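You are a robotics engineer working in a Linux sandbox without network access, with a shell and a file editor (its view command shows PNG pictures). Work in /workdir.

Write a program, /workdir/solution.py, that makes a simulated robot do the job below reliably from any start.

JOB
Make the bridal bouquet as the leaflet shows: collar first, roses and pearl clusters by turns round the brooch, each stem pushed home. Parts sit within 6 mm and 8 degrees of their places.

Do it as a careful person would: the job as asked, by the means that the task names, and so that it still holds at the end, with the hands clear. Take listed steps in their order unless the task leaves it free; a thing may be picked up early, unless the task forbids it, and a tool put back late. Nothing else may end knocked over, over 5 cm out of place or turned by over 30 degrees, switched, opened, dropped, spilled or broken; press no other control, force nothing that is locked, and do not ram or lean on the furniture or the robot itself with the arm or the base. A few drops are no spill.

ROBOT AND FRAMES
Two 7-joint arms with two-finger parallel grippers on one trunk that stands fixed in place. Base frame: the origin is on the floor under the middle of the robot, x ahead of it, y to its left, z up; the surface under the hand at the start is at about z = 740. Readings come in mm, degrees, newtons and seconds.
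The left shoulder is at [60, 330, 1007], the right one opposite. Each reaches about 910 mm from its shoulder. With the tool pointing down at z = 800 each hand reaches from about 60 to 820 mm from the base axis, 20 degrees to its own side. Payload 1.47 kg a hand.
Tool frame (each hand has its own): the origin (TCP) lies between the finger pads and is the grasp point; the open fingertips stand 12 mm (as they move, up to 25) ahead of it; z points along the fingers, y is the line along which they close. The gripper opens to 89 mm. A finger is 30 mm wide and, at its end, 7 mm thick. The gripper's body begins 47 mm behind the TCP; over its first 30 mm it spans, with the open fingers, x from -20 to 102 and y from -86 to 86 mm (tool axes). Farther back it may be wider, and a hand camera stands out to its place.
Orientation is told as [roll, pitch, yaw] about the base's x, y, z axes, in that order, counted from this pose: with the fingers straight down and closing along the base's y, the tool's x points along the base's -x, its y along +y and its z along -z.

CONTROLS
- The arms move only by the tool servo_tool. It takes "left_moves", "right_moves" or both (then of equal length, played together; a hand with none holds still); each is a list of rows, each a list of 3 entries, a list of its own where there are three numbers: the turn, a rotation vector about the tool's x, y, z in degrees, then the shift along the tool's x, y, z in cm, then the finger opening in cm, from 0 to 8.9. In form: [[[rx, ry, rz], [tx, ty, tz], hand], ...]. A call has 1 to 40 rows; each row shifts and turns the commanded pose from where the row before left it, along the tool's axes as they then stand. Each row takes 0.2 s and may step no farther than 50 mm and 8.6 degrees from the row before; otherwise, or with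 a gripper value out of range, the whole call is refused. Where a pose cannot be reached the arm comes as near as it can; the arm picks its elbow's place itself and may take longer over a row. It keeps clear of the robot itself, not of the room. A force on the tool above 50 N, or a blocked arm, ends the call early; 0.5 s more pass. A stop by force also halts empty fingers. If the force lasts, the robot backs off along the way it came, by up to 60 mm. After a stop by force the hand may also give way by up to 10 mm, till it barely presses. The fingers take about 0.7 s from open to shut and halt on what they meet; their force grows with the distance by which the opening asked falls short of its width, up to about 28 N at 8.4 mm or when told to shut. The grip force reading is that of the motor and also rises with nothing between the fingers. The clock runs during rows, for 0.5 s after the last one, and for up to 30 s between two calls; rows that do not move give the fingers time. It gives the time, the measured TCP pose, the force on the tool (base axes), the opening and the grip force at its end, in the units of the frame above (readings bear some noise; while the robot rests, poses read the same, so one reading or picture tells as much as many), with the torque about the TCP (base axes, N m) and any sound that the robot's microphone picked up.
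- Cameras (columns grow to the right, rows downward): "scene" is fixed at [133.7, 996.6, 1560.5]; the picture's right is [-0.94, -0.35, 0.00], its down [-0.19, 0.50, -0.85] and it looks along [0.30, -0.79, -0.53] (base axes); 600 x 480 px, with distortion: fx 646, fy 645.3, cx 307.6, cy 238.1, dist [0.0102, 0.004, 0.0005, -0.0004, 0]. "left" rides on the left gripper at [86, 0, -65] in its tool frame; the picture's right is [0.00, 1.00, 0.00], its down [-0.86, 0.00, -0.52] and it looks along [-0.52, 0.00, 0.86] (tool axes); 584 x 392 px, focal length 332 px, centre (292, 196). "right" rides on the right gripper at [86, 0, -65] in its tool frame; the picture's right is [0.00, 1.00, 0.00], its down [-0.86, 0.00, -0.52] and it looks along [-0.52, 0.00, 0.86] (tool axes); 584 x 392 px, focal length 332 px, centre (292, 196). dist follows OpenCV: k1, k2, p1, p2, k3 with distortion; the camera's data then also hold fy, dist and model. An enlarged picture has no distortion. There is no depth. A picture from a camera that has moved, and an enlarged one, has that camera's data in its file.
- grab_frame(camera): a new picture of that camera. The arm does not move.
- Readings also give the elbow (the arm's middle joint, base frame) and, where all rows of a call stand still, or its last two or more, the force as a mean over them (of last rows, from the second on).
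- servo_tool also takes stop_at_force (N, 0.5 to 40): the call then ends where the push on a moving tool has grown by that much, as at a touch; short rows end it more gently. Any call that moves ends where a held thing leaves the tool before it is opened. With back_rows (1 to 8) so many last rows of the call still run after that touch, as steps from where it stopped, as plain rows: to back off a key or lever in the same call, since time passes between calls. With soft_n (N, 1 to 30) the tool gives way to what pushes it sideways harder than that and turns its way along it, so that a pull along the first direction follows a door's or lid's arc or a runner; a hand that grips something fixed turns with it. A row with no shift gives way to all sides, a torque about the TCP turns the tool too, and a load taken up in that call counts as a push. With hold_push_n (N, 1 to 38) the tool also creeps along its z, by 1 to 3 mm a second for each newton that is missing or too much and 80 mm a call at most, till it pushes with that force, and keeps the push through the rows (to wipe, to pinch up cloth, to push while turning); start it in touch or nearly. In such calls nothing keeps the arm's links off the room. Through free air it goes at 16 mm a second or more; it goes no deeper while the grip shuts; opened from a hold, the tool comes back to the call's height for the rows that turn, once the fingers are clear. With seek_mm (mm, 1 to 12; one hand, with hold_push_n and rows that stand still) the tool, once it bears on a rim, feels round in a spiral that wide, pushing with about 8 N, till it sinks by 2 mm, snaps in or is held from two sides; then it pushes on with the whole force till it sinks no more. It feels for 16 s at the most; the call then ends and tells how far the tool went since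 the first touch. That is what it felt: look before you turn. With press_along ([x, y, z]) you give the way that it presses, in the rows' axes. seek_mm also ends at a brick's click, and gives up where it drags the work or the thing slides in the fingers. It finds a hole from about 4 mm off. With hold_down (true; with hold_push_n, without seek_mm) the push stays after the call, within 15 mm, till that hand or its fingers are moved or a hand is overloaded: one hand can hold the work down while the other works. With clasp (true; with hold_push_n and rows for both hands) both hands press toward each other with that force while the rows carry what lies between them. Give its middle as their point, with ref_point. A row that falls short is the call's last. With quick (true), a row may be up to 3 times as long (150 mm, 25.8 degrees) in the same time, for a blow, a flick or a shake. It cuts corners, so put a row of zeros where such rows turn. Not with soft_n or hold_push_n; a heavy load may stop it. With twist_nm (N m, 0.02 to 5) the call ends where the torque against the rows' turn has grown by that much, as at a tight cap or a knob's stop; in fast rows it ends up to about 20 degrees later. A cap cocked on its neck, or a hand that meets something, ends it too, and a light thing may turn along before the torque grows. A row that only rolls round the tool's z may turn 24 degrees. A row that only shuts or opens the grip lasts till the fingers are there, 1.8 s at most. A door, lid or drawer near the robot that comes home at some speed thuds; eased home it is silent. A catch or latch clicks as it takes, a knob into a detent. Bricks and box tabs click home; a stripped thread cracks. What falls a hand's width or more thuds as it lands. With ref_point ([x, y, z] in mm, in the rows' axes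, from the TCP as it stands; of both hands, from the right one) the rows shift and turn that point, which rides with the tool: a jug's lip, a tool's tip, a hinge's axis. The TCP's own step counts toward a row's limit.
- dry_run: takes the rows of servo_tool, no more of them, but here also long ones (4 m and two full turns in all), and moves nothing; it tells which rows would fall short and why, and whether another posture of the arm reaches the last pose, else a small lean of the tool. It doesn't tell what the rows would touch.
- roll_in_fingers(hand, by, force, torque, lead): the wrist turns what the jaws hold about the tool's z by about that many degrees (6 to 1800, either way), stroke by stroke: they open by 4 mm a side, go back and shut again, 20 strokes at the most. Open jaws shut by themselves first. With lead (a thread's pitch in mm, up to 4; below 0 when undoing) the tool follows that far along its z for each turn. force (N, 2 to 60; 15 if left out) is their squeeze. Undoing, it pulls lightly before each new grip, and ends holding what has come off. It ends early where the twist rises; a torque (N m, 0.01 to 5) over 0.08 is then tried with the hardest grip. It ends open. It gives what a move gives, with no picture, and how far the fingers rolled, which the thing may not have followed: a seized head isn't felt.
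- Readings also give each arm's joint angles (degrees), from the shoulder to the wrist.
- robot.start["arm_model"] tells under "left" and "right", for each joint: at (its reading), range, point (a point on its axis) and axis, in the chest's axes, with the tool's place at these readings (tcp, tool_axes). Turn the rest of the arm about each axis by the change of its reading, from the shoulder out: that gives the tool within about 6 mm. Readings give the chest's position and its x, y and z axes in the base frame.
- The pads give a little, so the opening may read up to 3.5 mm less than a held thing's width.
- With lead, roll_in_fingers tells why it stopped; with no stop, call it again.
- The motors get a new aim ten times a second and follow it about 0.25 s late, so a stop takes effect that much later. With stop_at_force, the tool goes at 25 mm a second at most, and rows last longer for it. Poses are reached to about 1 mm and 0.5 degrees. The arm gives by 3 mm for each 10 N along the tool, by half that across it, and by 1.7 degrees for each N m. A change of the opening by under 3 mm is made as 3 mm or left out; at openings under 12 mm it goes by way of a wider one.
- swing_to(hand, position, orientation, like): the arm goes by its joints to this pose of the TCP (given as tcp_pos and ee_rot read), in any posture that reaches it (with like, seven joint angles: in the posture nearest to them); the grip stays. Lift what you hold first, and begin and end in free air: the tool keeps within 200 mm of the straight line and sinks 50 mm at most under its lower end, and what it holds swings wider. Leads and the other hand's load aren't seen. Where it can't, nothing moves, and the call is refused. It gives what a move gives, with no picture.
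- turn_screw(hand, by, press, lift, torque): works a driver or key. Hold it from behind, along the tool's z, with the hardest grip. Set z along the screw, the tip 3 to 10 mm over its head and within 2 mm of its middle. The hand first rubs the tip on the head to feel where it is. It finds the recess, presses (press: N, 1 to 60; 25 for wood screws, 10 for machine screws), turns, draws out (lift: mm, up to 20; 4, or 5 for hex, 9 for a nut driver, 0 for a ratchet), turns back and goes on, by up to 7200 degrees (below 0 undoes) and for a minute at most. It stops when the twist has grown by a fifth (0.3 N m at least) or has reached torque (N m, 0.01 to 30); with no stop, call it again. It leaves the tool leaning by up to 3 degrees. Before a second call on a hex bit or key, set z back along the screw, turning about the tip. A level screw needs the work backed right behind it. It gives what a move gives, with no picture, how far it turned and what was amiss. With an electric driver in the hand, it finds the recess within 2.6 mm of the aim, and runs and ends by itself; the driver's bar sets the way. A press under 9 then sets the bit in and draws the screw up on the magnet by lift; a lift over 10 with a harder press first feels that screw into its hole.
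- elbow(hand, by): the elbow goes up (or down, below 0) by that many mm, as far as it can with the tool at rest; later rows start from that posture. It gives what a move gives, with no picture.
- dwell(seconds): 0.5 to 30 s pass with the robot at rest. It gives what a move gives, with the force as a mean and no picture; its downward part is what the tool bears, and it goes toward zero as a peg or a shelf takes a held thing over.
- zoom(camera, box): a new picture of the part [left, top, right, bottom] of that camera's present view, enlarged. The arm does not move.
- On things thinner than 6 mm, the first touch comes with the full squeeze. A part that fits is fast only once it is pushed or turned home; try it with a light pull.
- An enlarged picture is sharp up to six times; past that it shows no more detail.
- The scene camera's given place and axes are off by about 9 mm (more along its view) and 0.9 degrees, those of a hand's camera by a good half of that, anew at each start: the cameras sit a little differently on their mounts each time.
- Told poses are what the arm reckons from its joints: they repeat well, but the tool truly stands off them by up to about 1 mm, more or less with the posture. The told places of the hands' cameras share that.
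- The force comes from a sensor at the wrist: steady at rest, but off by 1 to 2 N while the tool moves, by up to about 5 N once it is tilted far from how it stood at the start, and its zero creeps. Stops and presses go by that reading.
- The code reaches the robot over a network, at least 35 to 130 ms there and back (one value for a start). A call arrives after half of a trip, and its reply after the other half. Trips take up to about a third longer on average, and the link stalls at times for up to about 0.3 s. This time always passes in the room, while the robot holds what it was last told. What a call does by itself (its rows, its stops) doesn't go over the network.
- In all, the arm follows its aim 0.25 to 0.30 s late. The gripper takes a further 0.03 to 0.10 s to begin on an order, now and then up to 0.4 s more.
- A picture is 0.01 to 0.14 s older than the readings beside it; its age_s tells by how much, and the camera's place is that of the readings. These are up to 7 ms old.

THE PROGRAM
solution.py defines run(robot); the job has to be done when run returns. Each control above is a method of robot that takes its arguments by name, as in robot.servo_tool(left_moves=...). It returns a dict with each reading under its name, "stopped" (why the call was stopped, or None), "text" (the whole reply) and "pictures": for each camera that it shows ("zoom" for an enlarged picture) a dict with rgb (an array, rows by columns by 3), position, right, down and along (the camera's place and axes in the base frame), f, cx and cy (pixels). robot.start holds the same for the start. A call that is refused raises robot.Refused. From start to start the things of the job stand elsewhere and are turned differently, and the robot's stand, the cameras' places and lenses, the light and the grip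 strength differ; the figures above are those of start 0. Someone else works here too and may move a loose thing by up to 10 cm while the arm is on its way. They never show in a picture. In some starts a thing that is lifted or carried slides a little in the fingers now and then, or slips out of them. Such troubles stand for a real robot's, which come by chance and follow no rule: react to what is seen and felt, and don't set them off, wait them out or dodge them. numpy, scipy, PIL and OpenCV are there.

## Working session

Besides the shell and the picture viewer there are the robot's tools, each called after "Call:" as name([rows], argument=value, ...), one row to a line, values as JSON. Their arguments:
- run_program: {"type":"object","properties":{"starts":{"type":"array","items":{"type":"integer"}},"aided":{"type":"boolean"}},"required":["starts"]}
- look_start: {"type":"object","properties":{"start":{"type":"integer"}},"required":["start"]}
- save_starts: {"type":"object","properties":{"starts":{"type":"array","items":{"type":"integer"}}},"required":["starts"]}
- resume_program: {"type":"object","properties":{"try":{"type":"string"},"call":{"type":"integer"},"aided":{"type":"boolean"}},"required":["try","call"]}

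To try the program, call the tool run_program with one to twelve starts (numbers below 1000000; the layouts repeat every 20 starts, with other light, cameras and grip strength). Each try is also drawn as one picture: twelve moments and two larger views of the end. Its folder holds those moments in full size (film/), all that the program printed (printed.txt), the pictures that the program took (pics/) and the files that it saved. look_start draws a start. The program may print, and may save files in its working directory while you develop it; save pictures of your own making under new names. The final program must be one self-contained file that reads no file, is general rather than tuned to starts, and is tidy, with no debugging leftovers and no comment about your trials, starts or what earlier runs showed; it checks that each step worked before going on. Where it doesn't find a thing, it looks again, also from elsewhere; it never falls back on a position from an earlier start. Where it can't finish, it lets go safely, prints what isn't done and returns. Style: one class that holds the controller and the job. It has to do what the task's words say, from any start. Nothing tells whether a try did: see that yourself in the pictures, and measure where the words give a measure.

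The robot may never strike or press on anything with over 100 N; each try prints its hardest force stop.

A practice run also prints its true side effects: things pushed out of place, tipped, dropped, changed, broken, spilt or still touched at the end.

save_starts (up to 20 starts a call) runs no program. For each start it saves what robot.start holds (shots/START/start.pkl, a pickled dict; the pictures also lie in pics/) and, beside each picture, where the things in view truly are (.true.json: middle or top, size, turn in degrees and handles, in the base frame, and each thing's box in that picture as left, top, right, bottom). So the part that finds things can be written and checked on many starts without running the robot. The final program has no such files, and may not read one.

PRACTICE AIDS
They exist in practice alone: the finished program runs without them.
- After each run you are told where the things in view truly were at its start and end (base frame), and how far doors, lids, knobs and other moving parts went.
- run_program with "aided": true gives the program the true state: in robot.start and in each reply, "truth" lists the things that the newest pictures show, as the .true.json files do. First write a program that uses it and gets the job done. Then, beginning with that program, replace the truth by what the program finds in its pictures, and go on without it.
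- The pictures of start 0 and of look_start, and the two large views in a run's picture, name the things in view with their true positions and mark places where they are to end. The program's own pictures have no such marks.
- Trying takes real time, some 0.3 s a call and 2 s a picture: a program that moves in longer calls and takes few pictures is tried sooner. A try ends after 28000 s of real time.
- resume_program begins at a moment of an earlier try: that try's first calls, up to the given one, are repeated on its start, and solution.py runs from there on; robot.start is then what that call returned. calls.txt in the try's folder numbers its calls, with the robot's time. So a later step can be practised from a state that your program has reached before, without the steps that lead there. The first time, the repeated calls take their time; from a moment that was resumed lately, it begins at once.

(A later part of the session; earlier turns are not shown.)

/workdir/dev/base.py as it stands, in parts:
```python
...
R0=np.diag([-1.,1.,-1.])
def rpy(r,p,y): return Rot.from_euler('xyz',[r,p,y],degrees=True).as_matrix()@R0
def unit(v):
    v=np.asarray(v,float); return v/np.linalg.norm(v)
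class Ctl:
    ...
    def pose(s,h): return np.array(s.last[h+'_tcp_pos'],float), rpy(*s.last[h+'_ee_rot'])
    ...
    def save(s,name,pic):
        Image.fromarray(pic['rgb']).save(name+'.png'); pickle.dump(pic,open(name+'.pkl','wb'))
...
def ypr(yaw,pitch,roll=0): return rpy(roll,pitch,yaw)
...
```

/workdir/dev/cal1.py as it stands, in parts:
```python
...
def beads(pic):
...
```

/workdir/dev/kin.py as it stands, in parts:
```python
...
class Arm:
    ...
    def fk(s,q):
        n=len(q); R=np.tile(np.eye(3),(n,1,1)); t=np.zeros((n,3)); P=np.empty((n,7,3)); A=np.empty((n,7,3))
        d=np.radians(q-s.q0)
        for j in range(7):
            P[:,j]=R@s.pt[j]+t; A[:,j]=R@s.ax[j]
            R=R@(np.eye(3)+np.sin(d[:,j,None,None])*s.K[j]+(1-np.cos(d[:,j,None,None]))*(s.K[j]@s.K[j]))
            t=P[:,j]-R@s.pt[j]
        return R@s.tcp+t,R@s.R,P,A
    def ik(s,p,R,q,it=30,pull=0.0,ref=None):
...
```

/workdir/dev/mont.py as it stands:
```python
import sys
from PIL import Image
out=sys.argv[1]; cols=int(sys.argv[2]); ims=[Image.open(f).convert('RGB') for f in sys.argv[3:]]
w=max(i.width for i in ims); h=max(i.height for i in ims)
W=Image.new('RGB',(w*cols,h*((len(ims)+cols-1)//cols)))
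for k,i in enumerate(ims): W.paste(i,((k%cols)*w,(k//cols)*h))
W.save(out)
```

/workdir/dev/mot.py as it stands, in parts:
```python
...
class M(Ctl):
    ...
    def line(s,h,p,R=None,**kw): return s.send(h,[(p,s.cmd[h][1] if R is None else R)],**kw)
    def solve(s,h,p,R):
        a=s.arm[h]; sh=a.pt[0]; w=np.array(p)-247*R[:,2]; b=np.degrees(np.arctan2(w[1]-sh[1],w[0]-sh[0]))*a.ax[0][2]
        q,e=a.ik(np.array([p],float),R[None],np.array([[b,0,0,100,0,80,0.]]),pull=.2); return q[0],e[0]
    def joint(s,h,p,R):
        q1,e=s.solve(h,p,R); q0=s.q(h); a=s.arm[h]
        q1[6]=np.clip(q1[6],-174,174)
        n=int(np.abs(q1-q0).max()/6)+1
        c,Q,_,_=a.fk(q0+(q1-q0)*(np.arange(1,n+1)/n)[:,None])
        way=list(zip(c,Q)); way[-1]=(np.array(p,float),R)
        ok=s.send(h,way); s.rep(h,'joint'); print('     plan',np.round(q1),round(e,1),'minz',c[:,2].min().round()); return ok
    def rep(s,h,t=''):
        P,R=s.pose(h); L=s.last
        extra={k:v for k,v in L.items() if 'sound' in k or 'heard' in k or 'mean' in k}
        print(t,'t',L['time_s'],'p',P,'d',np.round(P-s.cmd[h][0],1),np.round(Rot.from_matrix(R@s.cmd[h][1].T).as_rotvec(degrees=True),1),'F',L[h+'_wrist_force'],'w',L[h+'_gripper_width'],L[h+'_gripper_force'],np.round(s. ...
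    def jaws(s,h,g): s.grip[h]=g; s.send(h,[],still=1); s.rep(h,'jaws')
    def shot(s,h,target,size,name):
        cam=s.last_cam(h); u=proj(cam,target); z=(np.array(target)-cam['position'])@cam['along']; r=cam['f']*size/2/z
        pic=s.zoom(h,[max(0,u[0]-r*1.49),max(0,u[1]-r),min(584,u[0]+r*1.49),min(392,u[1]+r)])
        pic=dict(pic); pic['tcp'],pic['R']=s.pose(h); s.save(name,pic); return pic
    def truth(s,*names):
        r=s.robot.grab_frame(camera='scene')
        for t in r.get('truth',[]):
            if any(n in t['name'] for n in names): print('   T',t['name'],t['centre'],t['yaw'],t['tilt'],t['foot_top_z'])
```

```bash
cd /workdir/runs; d=$(ls -d 005*); sed "s/{'left_mean.*//" $d/printed.txt | grep -v '^left_\|^right_\|^chest\|^\[\]' | cut -c1-220
```

```text
True
 t 86.9 p [ 473.9 -122.   901.8] d [ 0.9 -0.1  1.1] [ 0.1 -0.1 -0. ] F [10.0, -2.3, 18.5] w 37.8 24.6  
 t 88.3 p [ 473.7 -121.9  901.7] d [ 1.6 -0.1  2.2] [ 0.1 -0.4 -0.1] F [11.9, -2.3, 19.6] w 37.8 24.9  
 t 89.7 p [ 474.  -122.2  901.2] d [ 2.7 -0.5  2.9] [ 0.2 -0.5 -0.2] F [12.7, -1.6, 20.8] w 37.8 25.2  
 t 91.1 p [ 474.2 -122.   900.8] d [ 3.8 -0.3  3.8] [ 0.1 -0.6 -0.2] F [13.8, -2.3, 21.7] w 38.1 25.1  
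 t 92.5 p [ 474.  -122.3  900.2] d [ 4.5 -0.7  4.4] [ 0.2 -0.7 -0.2] F [14.9, -2.1, 22.7] w 38.1 24.2  
 t 93.9 p [ 473.5 -122.   899.1] d [ 4.9 -0.5  4.5] [ 0.2 -0.7 -0.2] F [15.4, -2.4, 22.4] w 38.1 24.4  
 t 95.3 p [ 472.3 -122.4  898.1] d [ 4.5 -1.   4.7] [ 0.2 -0.8 -0.2] F [15.4, -2.5, 21.8] w 38.1 24.3  
 t 96.7 p [ 471.7 -122.2  896.5] d [ 4.8 -0.9  4.3] [ 0.2 -0.8 -0.2] F [15.9, -2.5, 22.0] w 38.1 25.1  
 t 98.1 p [ 470.8 -122.   895.3] d [ 4.8 -0.8  4.3] [ 0.2 -0.8 -0.2] F [15.1, -2.9, 22.3] w 38.1 24.8  
 t 99.5 p [ 470.  -122.1  893.6] d [ 4.9 -1.   3.8] [ 0.2 -0.8 -0.2] F [15.1, -2.5, 22.2] w 38.1 24.9  
   T bouquet holder [416.0, -116.0, 799.0] -66.0 0 [740.0, 858.0]
 t 100.8 p [ 469.6 -122.   893.6] d [ 2.7 -0.7  1.4] [ 0.1 -0.7 -0.2] F [13.9, -2.1, 17.9] w 38.1 24.6  
 t 102.0 p [ 469.7 -121.7  893.5] d [ 1.1 -0.2 -1.1] [-0.1 -0.5 -0.1] F [11.6, -2.6, 14.1] w 38.1 24.3  
 t 103.2 p [ 469.7 -121.7  893.6] d [-0.7 -0.  -3.4] [ 0.1 -0.4 -0.1] F [9.4, -1.2, 9.0] w 38.1 24.7  
 t 104.4 p [ 469.8 -121.6  893.5] d [-2.3  0.2 -6. ] [-0.1 -0.2 -0. ] F [7.0, -1.1, 5.9] w 38.1 24.5  
 t 105.6 p [ 469.9 -121.6  893.4] d [-4.   0.4 -8.5] [-0.1 -0.1 -0. ] F [5.5, -1.0, 2.8] w 38.1 25.1  
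 t 106.8 p [ 468.8 -121.7  894.2] d [ -6.9   0.5 -10.1] [-0.2  0.   0.1] F [3.3, -0.6, -1.6] w 38.1 24.9  
 t 108.0 p [ 470.8 -122.   896.7] d [ -6.6   0.3 -10.1] [-0.2  0.1  0.1] F [2.6, -0.6, -2.8] w 38.1 24.6  
 t 109.2 p [ 472.7 -122.   899.2] d [ -6.5   0.5 -10. ] [-0.2  0.1  0.1] F [3.1, -0.8, -1.7] w 38.1 24.7  
 t 110.4 p [ 474.5 -122.2  900.7] d [ -6.4   0.5 -10.9] [-0.2  0.1  0.1] F [2.4, -0.4, -2.6] w 38.1 24.6  
 t 111.6 p [ 476.2 -122.6  903.4] d [ -6.5   0.3 -10.6] [-0.2  0.1  0.1] F [2.2, -0.4, -2.3] w 38.1 24.3  
 t 112.8 p [ 478.3 -122.6  906.9] d [-6.1  0.4 -9.6] [-0.3  0.1  0.2] F [2.9, -1.3, -1.0] w 38.1 24.8  
 t 114.0 p [ 478.8 -122.9  909.5] d [-7.4  0.3 -9.4] [-0.2  0.3  0.2] F [1.6, -0.9, -0.3] w 38.1 24.5  
   T bouquet holder [416.0, -116.0, 799.0] -66.0 0 [740.0, 858.0]
   T satin rose [396.0, 152.0, 788.0] -91.0 2 [745.0, 830.0]
   T satin rose [459.0, -121.0, 884.0] -98.0 39 [840.0, 928.0]
   T satin rose [320.0, 21.0, 788.0] -91.0 2 [745.0, 830.0]
  STOP stopped in row 1 (right hand): the force on the tool changed by as much as was asked; the commanded pose now lies on the row's line, as far along as the tool got []
 t 115.9 p [ 469.4 -122.3  894.2] d [0. 0. 0.] [0. 0. 0.] F [2.3, -0.4, -2.6] w 38.1 24.4  
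time_s: 115.9
right joints allow a turn about the tool's z of: [280.0, -160.0]
stopped in row 1 (right hand): the force on the tool changed by as much as was asked; the commanded pose now lies on the row's line, as far along as the tool got
 t 117.5 p [ 469.  -122.3  893.9] d [0. 0. 0.] [0. 0. 0.] F [9.5, -2.2, 11.1] w 38.1 24.8  
time_s: 117.5
right joints allow a turn about the tool's z of: [280.0, -160.0]
```

```bash
cd /workdir; cat > dev/r2.py <<'EOF'
import sys; sys.path.insert(0,'dev')
from base import *; from kin import *
st=pickle.load(open('shots/0/start.pkl','rb'))
np.set_printoptions(linewidth=200,suppress=True,precision=1)
a=Arm(st,'left')
cam=np.array([430,560,1090.]); I=np.array([470,-20,950.]); al=unit(I-cam); c=unit([-.5175,0,.8557])
R1=Rot.align_vectors([al],[c])[0]
for roll in range(0,360,30):
    R=(Rot.from_rotvec(al*np.radians(roll))*R1).as_matrix(); p=cam-R@[86,0,-65]
    q,e=a.ik(p[None],R[None],np.array([[-20,0,0,100,0,80,0.]]),pull=.2,it=50)
    print(roll,p,Rot.from_matrix(R@R0.T).as_euler('xyz',degrees=True),R[:,2].round(2)*100,q[0],e.round(1),a.fk(q)[2][0,4])
EOF
python3 dev/r2.py
```

```text
0 [ 404.   466.1 1043.8] [  96.8   37.5 -147. ] [ 48. -87.   9.] [-60.9   8.9  -0.5 130.1  67.9 115.  -90.1] [0.] [ 242.1  664.  1080.5]
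30 [ 419.8  470.3 1031.1] [ 123.    61.7 -133.6] [ 28. -93.  26.] [ -56.1   25.4   -0.5  116.6   66.1  126.  -120.2] [0.] [ 304.9  701.5 1027. ]
60 [ 440.1  472.5 1027.9] [-161.7   71.6  -70. ] [  1. -95.  30.] [ -49.8   38.    -0.5   98.6   62.7  135.9 -146.3] [0.] [ 388.3  724.8 1009.7]
90 [ 459.5  472.1 1035.1] [-110.    52.7  -30.3] [-24. -95.  21.] [ -44.1   46.3   -0.4   79.1   58.6  143.3 -170.5] [0.] [ 468.9  730.2 1036.4]
120 [ 472.8  469.2 1050.7] [-90.4  27.5 -24.4] [-41. -91.   1.] [-39.7  49.6  -0.3  62.3  52.9 146.9 165. ] [0.] [ 523.2  717.5 1100.8]
150 [ 476.4  464.7 1070.5] [-75.4   2.1 -27.6] [-46. -85. -25.] [-36.9  45.1  -0.1  56.3  44.1 144.3 136.9] [0.] [ 535.7  688.5 1185. ]
180 [ 469.4  459.7 1089.3] [-57.9 -21.5 -37.9] [-37. -79. -50.] [-35.8  31.   -0.1  66.9  35.5 133.1 106.5] [0.] [ 502.2  649.8 1261. ]
210 [ 453.6  455.5 1102. ] [-31.1 -39.6 -59. ] [-16. -73. -66.] [-37.3  13.3  -0.1  85.5  33.3 117.8  78.1] [0.] [ 432.4  614.6 1304.4]
240 [ 433.3  453.3 1105.2] [  8.1 -44.9 -93.1] [ 10. -71. -70.] [-41.8  -2.9  -0.1 104.8  37.7 104.1  49.1] [0.] [ 349.1  589.8 1307.7]
270 [ 413.9  453.7 1098. ] [  43.1  -33.6 -123. ] [ 35. -71. -61.] [-48.8 -13.9  -0.3 121.3  47.4  96.4  16.6] [0.] [ 275.9  580.1 1276. ]
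300 [ 400.6  456.6 1082.4] [  65.4  -12.7 -139.2] [ 52. -75. -41.] [-56.5 -16.1  -0.5 132.4  58.6  97.2 -19.2] [0.] [ 228.5  590.8 1220.5]
330 [ 397.   461.1 1062.6] [  81.2   11.9 -146.5] [ 57. -81. -15.] [-61.4  -7.3  -0.5 135.9  66.  104.6 -55.7] [0.] [ 215.6  622.1 1151.3]
```

```bash
cd /workdir; cat >> dev/mot.py <<'EOF'
    def swing(s,h,p,R):
        q,e=s.solve(h,p,R); t=s.last['time_s']
        s.last=s.robot.swing_to(hand=h,position=[float(v) for v in p],orientation=Rot.from_matrix(R@R0.T).as_euler('xyz',degrees=True).tolist(),like=q.tolist())
        s.cmd[h]=(np.array(p,float),R); s.rep(h,'joint'); print('   swing',round(s.last['time_s']-t,1),np.round(q),[l for l in s.last['text'].split('\n') if not l.startswith(('left','right','chest','time'))])
EOF
sed -i "s/,extra or '')/)/" dev/mot.py
cat > dev/e5.py <<'EOF'
def run(robot):
    np.set_printoptions(suppress=True,precision=2)
    c=M(robot); h='right'
    c.swing('left',[433,453,1105],rpy(0,-45,-90))
    I=np.array([470,-20,970.])
    c.swing(h,I,ypr(-90,0))
    for g in (89,40):
        c.jaws(h,g); c.shot('left',I+[0,0,50],200,f'g{g}')
    c.joint(h,I,ypr(-180,0)); c.shot('left',I+[30,0,50],200,'gs'); c.shot('left',I+[0,0,160],420,'gall')
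    def trial(name,P,R,hz):
        z=R[:,2]; c.grip[h]=56
        c.joint(h,P-z*100,R); c.line(h,P-z*hz,step=15,still=1); c.rep(h); c.jaws(h,0); c.truth(name[:4])
        c.line(h,c.cmd[h][0]+[0,0,100],step=10); c.truth(name[:4]); c.shot(h,c.pose(h)[0]+z*10+[0,0,-25],100,name+'_own')
        c.shot('left',c.pose(h)[0]+z*10+[0,0,-25],110,name+'_l0')
        back=c.cmd[h]
        c.joint(h,I,ypr(-180,0)); c.shot('left',I+[0,0,-35],120,name+'_l1')
        c.joint(h,I,ypr(-90,0)); c.shot('left',I+[0,0,-35],120,name+'_l2')
        c.joint(h,*back); c.truth(name[:4])
        c.jaws(h,56); c.truth(name[:4]); c.line(h,c.cmd[h][0]+[0,0,50])
    trial('broo',np.array([474.5,84,844]),ypr(-150,30),12)
    trial('rose',np.array([395,22,819]),rpy(25,0,-100),12)
    trial('clus',np.array([321,153,819]),rpy(33,0,-100),12)
EOF
cat dev/base.py dev/kin.py dev/mot.py dev/e5.py > solution.py
```

```text
(no output)
```

Call:
run_program(starts=[4], aided=true)

```text
start 4: the program ran to its end; ended at 78 s after 60 calls; force stops 0; side effects: none; picture: runs/006_start4/film.png
truly, at the start (base frame, mm): bouquet holder middle [418.0, -116.0, 799.0], turned -66.0 degrees; pearl collar middle [438.0, -403.0, 761.0], turned -178.0 degrees; satin rose middle [396.0, 152.0, 788.0], turned -91.0 degrees; pearl cluster middle [320.0, 87.0, 791.0], turned -91.0 degrees; satin rose middle [395.0, 22.0, 788.0], turned -91.0 degrees; pearl cluster middle [395.0, 87.0, 791.0], turned -91.0 degrees; satin rose middle [320.0, 21.0, 788.0], turned -91.0 degrees; pearl cluster middle [321.0, 153.0, 791.0], turned -91.0 degrees; diamond brooch middle [474.0, 85.0, 797.0], turned -91.0 degrees; stem stand middle [397.0, 87.0, 753.0], turned -91.0 degrees; collar stand middle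 [458.0, -347.0, 745.0], turned -102.0 degrees; bouquet leaflet middle [704.0, 105.0, 873.0], turned -98.0 degrees
truly, at the end (base frame, mm): bouquet holder middle [418.0, -116.0, 799.0], turned -66.0 degrees; pearl collar middle [438.0, -403.0, 761.0], turned -178.0 degrees; satin rose middle [397.0, 152.0, 787.0], turned -91.0 degrees; pearl cluster middle [320.0, 87.0, 791.0], turned -91.0 degrees; satin rose middle [331.0, -87.0, 752.0], turned 167.0 degrees; pearl cluster middle [395.0, 87.0, 791.0], turned -91.0 degrees; satin rose middle [319.0, 21.0, 787.0], turned -91.0 degrees; pearl cluster middle [395.0, 113.0, 783.0], turned -124.0 degrees; diamond brooch middle [495.0, 291.0, 751.0], turned -17.0 degrees; stem stand middle [397.0, 87.0, 753.0], turned -91.0 degrees; bouquet leaflet middle [704.0, 105.0, 873.0], turned -98.0 degrees
29. -32.  46.  -4.] 0.0 minz 930.0
   T satin rose [396.0, 152.0, 788.0] -91.0 2 [745.0, 830.0]
   T satin rose [395.0, 21.0, 886.0] -91.0 1 [845.0, 928.0]
   T satin rose [320.0, 21.0, 788.0] -91.0 2 [745.0, 830.0]
jaws t 55.5 p [389.7  22.2 929.9] d [-0.3 -0.7  0. ] [-0.   0.3 -0.2] F [-0.4, 0.4, 0.3] w 56.3 0.0 
   T satin rose [396.0, 152.0, 788.0] -91.0 2 [745.0, 830.0]
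   T satin rose [331.0, -87.0, 752.0] 167.0 77 [716.0, 787.0]
   T satin rose [319.0, 21.0, 787.0] -91.0 4 [744.0, 831.0]
  STOP None ['right hand out of reach, approached as far as the arm can: row 6 (row 6: the arm would meet the other arm; short by 6.0 mm and 0.0 degrees)']
joint t 58.4 p [272.8 159.3 905.7] d [0. 0. 0.] [0. 0. 0.] F [-0.2, 0.6, 0.3] w 56.3 0.0 [ 59.  17.  21. 111. -45.  62.  25.]
     plan [ 79.  16.  -0. 112. -40.  59.  22.] 0.0 minz 903.0
 t 60.3 p [313.5 154.  829.2] d [-1.1 -0.1  0.1] [ 0.   0.1 -0. ] F [-0.5, 0.7, 0.3] w 56.3 0.0 
jaws t 61.9 p [313.7 153.8 829.2] d [-0.9 -0.3  0.1] [ 0.1  0.1 -0. ] F [-0.5, 0.7, 0.4] w 33.9 25.2 
   T pearl cluster [320.0, 87.0, 791.0] -91.0 2 [745.0, 836.0]
   T pearl cluster [395.0, 87.0, 791.0] -91.0 2 [745.0, 836.0]
   T pearl cluster [322.0, 153.0, 791.0] -90.0 0 [746.0, 835.0]
   T pearl cluster [320.0, 87.0, 791.0] -91.0 2 [745.0, 836.0]
   T pearl cluster [395.0, 87.0, 791.0] -91.0 2 [745.0, 836.0]
   T pearl cluster [322.0, 152.0, 890.0] -90.0 0 [845.0, 935.0]
joint t 68.8 p [469.8 -19.7 969.3] d [-0.2  0.3 -0.7] [0.2 0.1 0.4] F [-0.2, -0.1, 0.3] w 33.9 25.0 [ 31.   8.   6. 106.  -1.  65.  37.]
     plan [ 37.   8.  -0. 106.   0.  65.  37.] 0.0 minz 930.0
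joint t 72.8 p [470.1 -19.8 969.8] d [ 0.1  0.2 -0.2] [ 0.   0.2 -0.1] F [0.1, 0.1, 0.2] w 33.9 24.7 [ 25.   9.  12. 106.  -2.  66. -51.]
     plan [ 37.   8.   0. 106.  -0.  65. -53.] 0.0 minz 969.0
joint t 76.1 p [314.2 153.6 929.7] d [-0.4 -0.5  0.6] [0.1 0.1 0.2] F [-0.3, 0.6, 0.1] w 33.9 25.2 [ 58.  15.  17. 109. -43.  61.  18.]
     plan [ 74.  15.  -0. 110. -39.  59.  15.] 0.0 minz 929.0
   T pearl cluster [320.0, 87.0, 791.0] -91.0 2 [745.0, 836.0]
   T pearl cluster [395.0, 87.0, 791.0] -91.0 2 [745.0, 836.0]
   T pearl cluster [322.0, 153.0, 891.0] -90.0 0 [847.0, 936.0]
jaws t 77.2 p [314.2 153.5 929.6] d [-0.4 -0.6  0.5] [0.2 0.2 0.2] F [-0.1, 0.3, 0.3] w 55.7 0.0 
   T pearl cluster [320.0, 87.0, 791.0] -91.0 2 [745.0, 836.0]
   T pearl cluster [395.0, 87.0, 791.0] -91.0 2 [745.0, 836.0]
   T pearl cluster [395.0, 114.0, 784.0] -122.0 92 [758.0, 809.0]
```

```bash
cd /workdir/runs/006_start4; grep -v 'plan\|^ t' printed.txt | head -28 | cut -c1-190; python3 ../../dev/mont.py ../../pics/m2.png 4 g89.png g40.png gs.png gall.png broo_own.png broo_l1.png rose_own.png rose_l1.png rose_l2.png clus_own.png clus_l1.png clus_l2.png; python3 -c "
from PIL import Image
i=Image.open('../../pics/m2.png'); i.resize((i.width*3//4,i.height*3//4)).save('../../pics/m2.png')"
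```

```text
joint t 4.5 p [ 432.6  453.4 1105. ] d [-0.4  0.4  0. ] [ 0.1  0.3 -0.1] F [-0.7, -1.9, -1.0] w 89.0 0.1 [-26.   2. -14.  99.  35. 109.  52.]
   swing 4.5 [-40.   1.  -0.  99.  35. 109.  52.] []
joint t 7.0 p [470.3 -19.7 969.3] d [ 0.3  0.3 -0.7] [-0.   0.3 -0. ] F [-0.1, 0.1, 0.0] w 89.0 0.0 [ 37.   9.   0. 106.   0.  66. -53.]
   swing 2.5 [ 37.   8.   0. 106.  -0.  65. -53.] []
jaws t 7.8 p [470.1 -19.8 969.8] d [ 0.1  0.2 -0.2] [-0.   0.2  0.1] F [-0.3, 0.0, 0.1] w 89.0 0.2 
jaws t 9.2 p [470.1 -19.6 969.7] d [ 0.1  0.4 -0.3] [-0.   0.2  0.1] F [-0.3, 0.0, 0.1] w 40.0 0.1 
joint t 13.2 p [470.2 -19.7 969.8] d [ 0.2  0.3 -0.2] [-0.1  0.  -0.1] F [-0.2, 0.2, -0.1] w 40.0 0.0 [ 40.   8.  -4. 106.   0.  65.  37.]
joint t 15.8 p [432.1  59.1 930.9] d [0.9 0.1 0.3] [-0.  -0.1 -0.3] F [-0.2, 0.2, 0.0] w 56.0 0.0 [ 46.   1.   0. 133. -27.  19.  40.]
jaws t 19.6 p [470.1  80.6 854.2] d [ 0.8 -0.4 -0.2] [ 0.  -0.  -0.3] F [-0.5, 0.1, -0.1] w 35.8 24.7 
   T diamond brooch [474.0, 84.0, 797.0] -91.0 4 [745.0, 850.0]
   T diamond brooch [474.0, 83.0, 895.0] -88.0 2 [843.0, 947.0]
joint t 25.1 p [470.9 -20.4 969.8] d [ 0.9 -0.4 -0.2] [-0.2  0.2 -0.1] F [0.2, 0.3, 0.0] w 35.5 24.1 [ 36.   9.   1. 106.  -0.  66.  37.]
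joint t 29.1 p [470.2 -20.7 971.2] d [ 0.2 -0.7  1.2] [-0.  -0.2 -0.2] F [-0.3, 0.1, 0.2] w 35.5 24.8 [ 30.   8.   8. 106.  -1.  65. -52.]
joint t 32.9 p [469.8  80.5 954.8] d [ 0.5 -0.5  0.4] [-0.1  0.  -0.1] F [-0.2, 0.3, -0.3] w 35.5 23.9 [ 40.   6.   6. 123. -22.  24.  34.]
   T diamond brooch [474.0, 83.0, 895.0] -88.0 2 [843.0, 947.0]
jaws t 33.9 p [469.9  80.4 954.6] d [ 0.6 -0.6  0.2] [-0.1  0.  -0. ] F [-0.2, 0.2, -0.1] w 55.7 0.1 
   T diamond brooch [480.0, 141.0, 802.0] 70.0 118 [760.0, 843.0]
joint t 37.6 p [353.7  28.7 909.9] d [ 0.3 -0.6  0.3] [0.  0.2 0.1] F [-0.1, 0.5, 0.4] w 55.7 0.0 [ 45.  -2.  14. 133. -33.  44.   2.]
jaws t 41.3 p [390.4  22.8 830.7] d [ 0.4 -0.1  0.8] [0.1 0.2 0. ] F [-0.4, 0.2, 2.8] w 36.8 25.4 
   T satin rose [396.0, 152.0, 788.0] -91.0 2 [745.0, 830.0]
   T satin rose [396.0, 22.0, 787.0] -90.0 0 [746.0, 829.0]
   T satin rose [320.0, 21.0, 788.0] -91.0 2 [745.0, 830.0]
   T satin rose [396.0, 152.0, 788.0] -91.0 2 [745.0, 830.0]
   T satin rose [396.0, 21.0, 887.0] -90.0 1 [845.0, 929.0]
   T satin rose [320.0, 21.0, 788.0] -91.0 2 [745.0, 830.0]
joint t 47.9 p [469.9 -20.5 970.4] d [-0.1 -0.5  0.4] [ 0.   0.3 -0.1] F [-0.5, 0.2, 0.2] w 36.8 24.7 [ 33.   8.   5. 106.  -1.  66.  38.]
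joint t 51.9 p [470.2 -20.9 970.6] d [ 0.2 -0.9  0.6] [-0.2  0.1 -0.3] F [-0.1, 0.1, 0.0] w 36.8 24.8 [ 33.   8.   5. 106.  -1.  66. -52.]
joint t 54.4 p [389.6  22.  929.6] d [-0.4 -0.9 -0.3] [-0.1  0.2 -0.3] F [-0.6, 0.3, 0.1] w 36.8 24.3 [ 44.  -1.  11. 129. -32.  46.  -4.]
```

View /workdir/pics/m2.png

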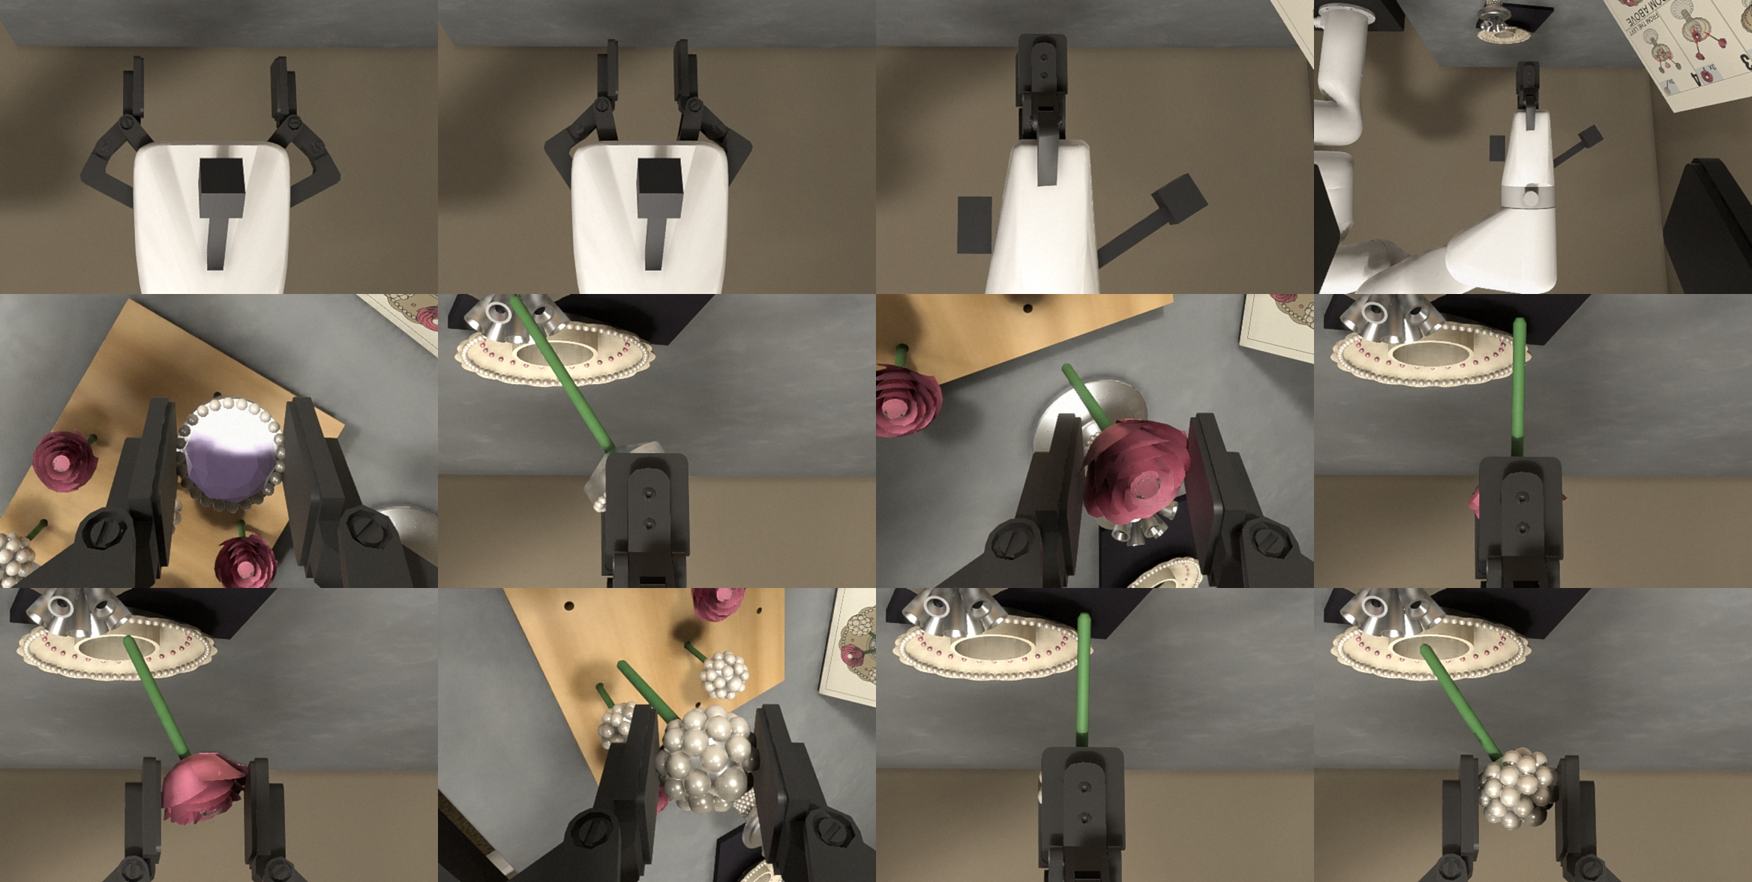

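```bash
cd /workdir; python3 -c "
import sys; sys.path.insert(0,'dev')
from base import *
np.set_printoptions(precision=3,suppress=True,linewidth=200)
for i in range(0,20,2):
    d=pickle.load(open(f'shots/{i}/start.pkl','rb')); s=''
    for h in ('left','right'):
        p=d['pictures'][h]; R=rpy(*d[h+'_ee_rot']); s+=str(R.T@(p['position']-d[h+'_tcp_pos']))+str(R.T@p['along'])+' %s %s %s '%(p['f'],p['rgb'].shape[:2],p.get('dist'))
    print(i,s)
"; python3 dev/mont.py pics/m2.png 4 shots/{1,2,5,7,8,11,12,13,14,15,16,19}/pics/000_left.png; python3 -c "
from PIL import Image
i=Image.open('pics/m2.png'); i.resize((i.width*2//3,i.height*2//3)).save('pics/m2.png')"
```

```text
0 [ 85.588  -0.063 -64.349][-0.517 -0.001  0.856] 331.9 (392, 584) None [ 87.      0.252 -64.8  ][-0.517 -0.001  0.856] 331.9 (392, 584) None 
2 [ 87.101   0.56  -64.299][-0.516  0.001  0.857] 331.9 (392, 584) None [ 85.813  -0.413 -64.95 ][-0.516  0.001  0.856] 331.9 (392, 584) None 
4 [ 86.1   0.7 -64.5][-0.517 -0.     0.856] 331.9 (392, 584) None [ 86.501  -0.549 -65.1  ][-0.517 -0.001  0.856] 331.9 (392, 584) None 
6 [ 87.2   0.3 -64.1][-0.516 -0.001  0.857] 331.9 (392, 584) None [ 85.887  -0.536 -65.351][-0.515 -0.001  0.857] 331.9 (392, 584) None 
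8 [ 86.8     0.151 -64.2  ][-0.516  0.     0.856] 331.9 (392, 584) None [ 86.   -0.3 -65.3][-0.517  0.     0.856] 331.9 (392, 584) None 
10 [ 86.511   0.651 -64.149][-0.516 -0.001  0.856] 331.9 (392, 584) None [ 86.201  -0.65  -65.4  ][-0.517 -0.     0.856] 331.9 (392, 584) None 
12 [ 85.9    -0.388 -64.301][-0.517  0.001  0.856] 331.9 (392, 584) None [ 86.886   0.114 -65.152][-0.516  0.003  0.857] 331.9 (392, 584) None 
14 [ 86.901  -0.348 -64.3  ][-0.517 -0.001  0.856] 331.9 (392, 584) None [ 85.6  -0.1 -65.1][-0.518 -0.     0.856] 331.9 (392, 584) None 
16 [ 85.8   0.5 -64. ][-0.517  0.001  0.856] 331.9 (392, 584) None [ 86.8   0.1 -64.9][-0.517  0.     0.856] 331.9 (392, 584) None 
18 [ 85.799   0.85  -64.1  ][-0.519  0.     0.855] 331.9 (392, 584) None [ 87.     -0.087 -64.9  ][-0.518 -0.     0.855] 331.9 (392, 584) None 
```

View /workdir/pics/m2.png

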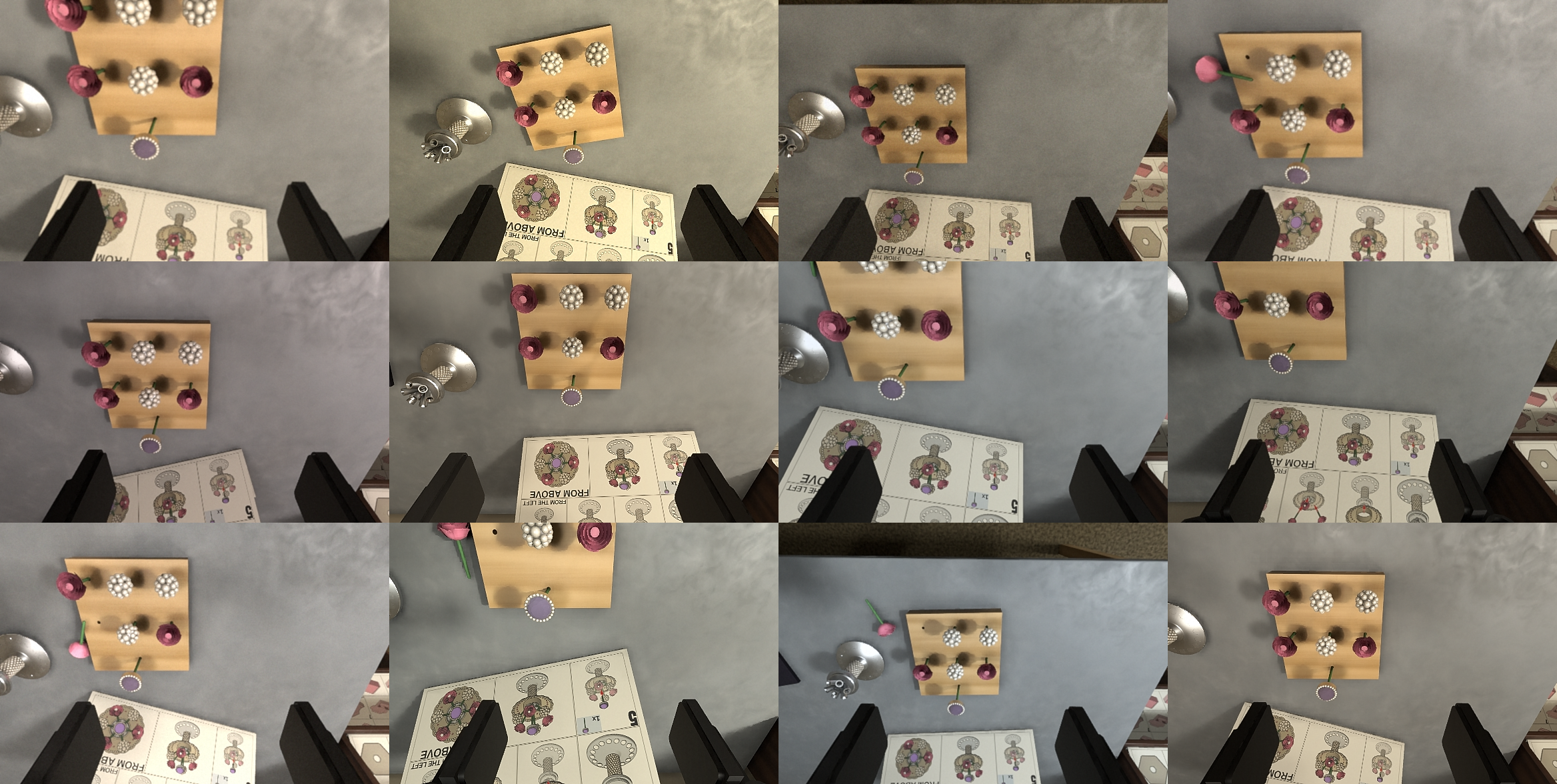

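```bash
mkdir -p /workdir/src; cd /workdir; python3 -c "
import pickle,numpy as np
np.set_printoptions(precision=2,suppress=True,linewidth=200)
for h in ('left','right'):
  o=[]
  for i in range(20):
    d=pickle.load(open(f'shots/{i}/start.pkl','rb'))
    L=np.log(d['pictures'][h]['rgb'].reshape(-1,3)+8.); o.append([np.median(L[:,0]-L[:,1]),np.median(L[:,2]-L[:,1]),np.exp(np.median(L[:,1]))/100])
  print(np.array(o).T)
"
cat > src/a_head.py <<'EOF'
"""Makes the bridal bouquet in the leaflet's order: collar, three roses, three pearl clusters, brooch.

The right hand does the work and finds things with its own camera. The left hand stands aside;
its camera gives a second view of each held stem. Lengths are in mm, angles in degrees.
"""
from types import SimpleNamespace as Record

import cv2
import numpy as np
from scipy.ndimage import map_coordinates
from scipy.optimize import least_squares, minimize
from scipy.spatial.transform import Rotation

UP = np.array([0.0, 0.0, 1.0])
TOOL_DOWN = np.diag([-1.0, 1.0, -1.0])
CAMERA_AT = np.array([86.0, 0.0, -65.0])
CAMERA_AXES = np.array([[0, 1, 0], [-0.8557, 0, -0.5175], [-0.5175, 0, 0.8557]]).T
CAMERA_FOCAL, CAMERA_SIZE = 332.0, np.array([584.0, 392.0])
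WIDE_OPEN = 89.0
TABLE_Z = 740.0

# The holder is located by the point where its sockets' axes meet.
HOLDER_HEIGHT = 83.3
HOLDER_FOOT_RADIUS = 55.0
LEDGE_RADIUS, LEDGE_RISE = 31.25, 5.0
SOCKET_TILT, SOCKET_MOUTH, SOCKET_DEPTH = 36.0, 35.0, 20.0
MOUTH_RADII = (6.33, 4.93)

# The collar is located by the middle of its ring of red beads.
BEAD_COUNT, BEAD_RING, BEAD_SIZE = 28, 50.0, 3.6
BEAD_RISE = 13.8
COLLAR_RADIUS, HUB_WIDTH = 68.0, 60.0

STAND_HEIGHT = 26.0
STAND_HOLE_DEPTH = 20.0
STEM_WIDTH = 4.7
# For each kind of stem: from its tip to the middle of its head, the head's radius, and how far
# the stem may point towards one finger when the head is gripped.
KINDS = {
    "rose": Record(length=73.0, radius=19.0, skew=12),
    "pearl cluster": Record(length=72.0, radius=17.0, skew=36),
    "brooch": Record(length=97.0, radius=18.0, skew=0),
}
EOF
cat > src/b_geom.py <<'EOF'


# ---------------------------------------------------------------- geometry

def unit(v):
    v = np.asarray(v, float)
    return v / np.linalg.norm(v, axis=-1, keepdims=True)


def norm(v):
    return np.linalg.norm(v, axis=-1)


def angle_between(a, b):
    return np.degrees(np.arccos(np.clip(np.sum(unit(a) * unit(b), axis=-1), -1, 1)))


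def direction(heading, tilt):
    """Unit vector that leans from straight up by tilt, towards heading."""
    heading, tilt = np.broadcast_arrays(np.radians(heading), np.radians(tilt))
    return np.stack([np.cos(heading) * np.sin(tilt), np.sin(heading) * np.sin(tilt), np.cos(tilt)], -1)


def turn(rotation_vector):
    return Rotation.from_rotvec(rotation_vector, degrees=True).as_matrix()


def orientation(roll, pitch, yaw):
    return Rotation.from_euler("xyz", [roll, pitch, yaw], degrees=True).as_matrix() @ TOOL_DOWN


def frame_along(axis):
    """A rotation whose z is the given axis."""
    side = unit(np.cross(axis, [1.0, 0, 0] if abs(axis[0]) < 0.9 else [0, 1.0, 0]))
    return np.column_stack([np.cross(side, axis), side, axis])


def orientations_aiming(tool_vector, world_vector, step=15):
    """The tool orientations that put a vector of the tool along a vector of the room."""
    spins = turn(np.arange(0, 360, step)[:, None] * UP)
    return frame_along(unit(world_vector)) @ spins @ frame_along(unit(tool_vector)).T


def circle(centre, axis, radius, count, phase=0.0):
    return centre + radius * direction(phase + np.arange(count) * 360 / count, 90) @ frame_along(axis).T


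def segment_distance(points, a, b):
    span = b - a
    share = np.clip((points - a) @ span / max(span @ span, 1e-9), 0, 1)
    return norm(points - a - share[..., None] * span)


def cylinder_distance(points, centre, axis, radius, half_height):
    along = (points - centre) @ axis
    out = norm(points - centre - along[..., None] * axis) - radius
    over = np.abs(along) - half_height
    return np.hypot(np.maximum(out, 0), np.maximum(over, 0)) + np.minimum(np.maximum(out, over), 0)


def box_distance(points, centre, axes, half_size):
    out = np.abs((points - centre) @ axes) - half_size
    return norm(np.maximum(out, 0)) + np.minimum(out.max(-1), 0)


def fingertip_reach(opening):
    """How far the fingertips stand ahead of the TCP; they swing forward as they close."""
    return np.interp(opening, [0, 20, 37, 60, 75, 89], [24.5, 25, 24.2, 21, 17, 12])


def hand_balls(opening):
    """The hand as balls (x, y, z, radius) in the tool frame."""
    tip, pad = fingertip_reach(opening), opening / 2
    finger = [(x, pad + 3.5, tip - back, 3.5) for x in (-11.5, -4, 4, 11.5) for back in (3.5, 9)]
    finger += [(x, pad + 7, tip - back, 7.5) for x in (-8, 8) for back in (18, 27, 36)]
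    finger += [(0, pad + 4, tip - 46, 14), (0, 38 + 0.35 * opening, tip - 60, 11),
               (0, 45 + 0.37 * opening, tip - 75, 12)]
    half = finger + [(0, y, z, r) for y in (11, 33) for z, r in ((-67, 23), (-92, 26))] + [(0, 16, -125, 36)]
    middle = [(0, 0, -170, 45), (0, 0, -220, 50), (-46, 0, -100, 24), (86, 0, -70, 21), (58, 0, -95, 11)]
    return np.vstack([half, np.array(half) * [1, -1, 1, 1], middle])


def stem_balls(stem):
    shaft = [np.append(stem.tip + along * stem.axis, 3.0) for along in np.arange(2, KINDS[stem.kind].length, 9)]
    return np.array(shaft + [np.append(stem.head, KINDS[stem.kind].radius)])


def make_stem(kind, tip, axis):
    """A stem's axis runs from its tip to its head."""
    return Record(kind=kind, tip=tip, axis=axis, head=tip + KINDS[kind].length * axis)


def carried(stem, position, axes):
    """The stem, given in the tool frame, as it stands in the room at that pose of the tool."""
    return make_stem(stem.kind, position + axes @ stem.tip, axes @ stem.axis)


# ---------------------------------------------------------------- the arms' joints

def read_arm(start, hand):
    model = start["arm_model"][hand]
    chest, origin = np.array(start["chest axes"]).T, np.array(start["chest position"])
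    return Record(at=np.array(model["at"]), points=np.array(model["point"]) @ chest.T + origin,
                  axes=unit(np.array(model["axis"]) @ chest.T), tcp=chest @ model["tcp"] + origin,
                  tool=Rotation.from_matrix(chest @ np.array(model["tool_axes"]).T).as_matrix())


def forward(arm, joints):
    """For rows of joint angles: the TCP, the tool's axes, and each joint's point and axis."""
    count = len(joints)
    rotation, shift = np.tile(np.eye(3), (count, 1, 1)), np.zeros((count, 3))
    points, axes = np.empty((count, 7, 3)), np.empty((count, 7, 3))
    change = np.radians(joints - arm.at)[..., None, None]
    for j in range(7):
        points[:, j], axes[:, j] = rotation @ arm.points[j] + shift, rotation @ arm.axes[j]
        cross = np.cross(np.eye(3), arm.axes[j])
        rotation = rotation @ (np.eye(3) + np.sin(change[:, j]) * cross + (1 - np.cos(change[:, j])) * (cross @ cross))
        shift = points[:, j] - rotation @ arm.points[j]
    return rotation @ arm.tcp + shift, rotation @ arm.tool, points, axes


def inverse(arm, positions, orientations):
    """Joint angles with the elbow up for rows of poses, and by how much each pose is missed."""
    free, scale = [0, 1, 3, 4, 5], 300.0
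    wrist = positions - 250 * orientations[:, :, 2] - arm.points[0]
    joints = np.tile([0.0, 0, 0, 100, 0, 80, 0], (len(positions), 1))
    joints[:, 0] = np.degrees(np.arctan2(wrist[:, 1], wrist[:, 0])) * arm.axes[0][2]
    for _ in range(14):
        tcp, tool, points, axes = forward(arm, joints)
        miss = np.hstack([(positions - tcp) / scale, orientations[:, :, 2] - tool[:, :, 2]])
        slopes = np.concatenate([np.cross(axes, tcp[:, None] - points) / scale,
                                 np.cross(axes, tool[:, None, :, 2])], 2)[:, free]
        step = np.linalg.solve(slopes @ slopes.transpose(0, 2, 1) + 1e-3 * np.eye(5), slopes @ miss[..., None])[..., 0]
        joints[:, free] += np.degrees(step / np.maximum(1, np.abs(step).max(1, keepdims=True) / 0.4))
    now, wanted = tool[:, :, 0], orientations[:, :, 0]
    joints[:, 6] = np.degrees(np.arctan2(np.sum(np.cross(now, wanted) * axes[:, 6], 1), np.sum(now * wanted, 1)))
    return joints, norm(miss) * scale


def posture_cost(joints, miss):
    """Zero for an easy posture, one near a limit of a joint, infinite where it is out of reach."""
    easy_low = np.array([-90, -35, -1, 60, -70, 35, -135])
    easy_high = np.array([110, 50, 1, 140, 70, 125, 135])
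    hard_low = np.array([-130, -70, -2, 35, -115, 8, -171])
    hard_high = np.array([150, 85, 2, 163, 115, 160, 171])
    strain = np.maximum((easy_low - joints) / (easy_low - hard_low), (joints - easy_high) / (hard_high - easy_high))
    return np.where((miss < 1.5) & (strain.max(1) < 1), np.sum(np.maximum(strain, 0) ** 2, 1), np.inf)
EOF
```

```text
[[ 0.    0.05  0.05  0.04  0.03  0.05 -0.01  0.04  0.06  0.    0.02  0.05 -0.02  0.02  0.02  0.01 -0.04  0.01  0.01  0.04]
 [-0.04 -0.09 -0.17 -0.1  -0.05 -0.11 -0.04 -0.06 -0.02 -0.04 -0.08 -0.1  -0.01 -0.07 -0.03 -0.07  0.01 -0.01 -0.06 -0.08]
 [ 1.29  1.53  1.6   1.53  1.33  1.21  1.6   1.42  1.27  1.23  1.19  1.35  1.44  1.26  1.57  1.54  1.36  1.51  1.35  1.36]]
[[ 0.    0.02  0.03  0.07  0.02  0.02  0.01  0.05  0.05  0.05  0.03  0.05  0.02  0.    0.06  0.02  0.02 -0.03  0.02  0.  ]
 [-0.05 -0.05 -0.07 -0.12 -0.06 -0.1  -0.06 -0.08 -0.02 -0.05 -0.07 -0.12 -0.06 -0.05 -0.07 -0.06 -0.02  0.02 -0.06 -0.04]
 [ 1.17  1.08  1.49  1.47  1.26  1.29  1.26  1.3   1.3   1.39  1.39  1.27  1.33  1.03  1.39  1.17  1.2   1.29  1.2   1.23]]
```

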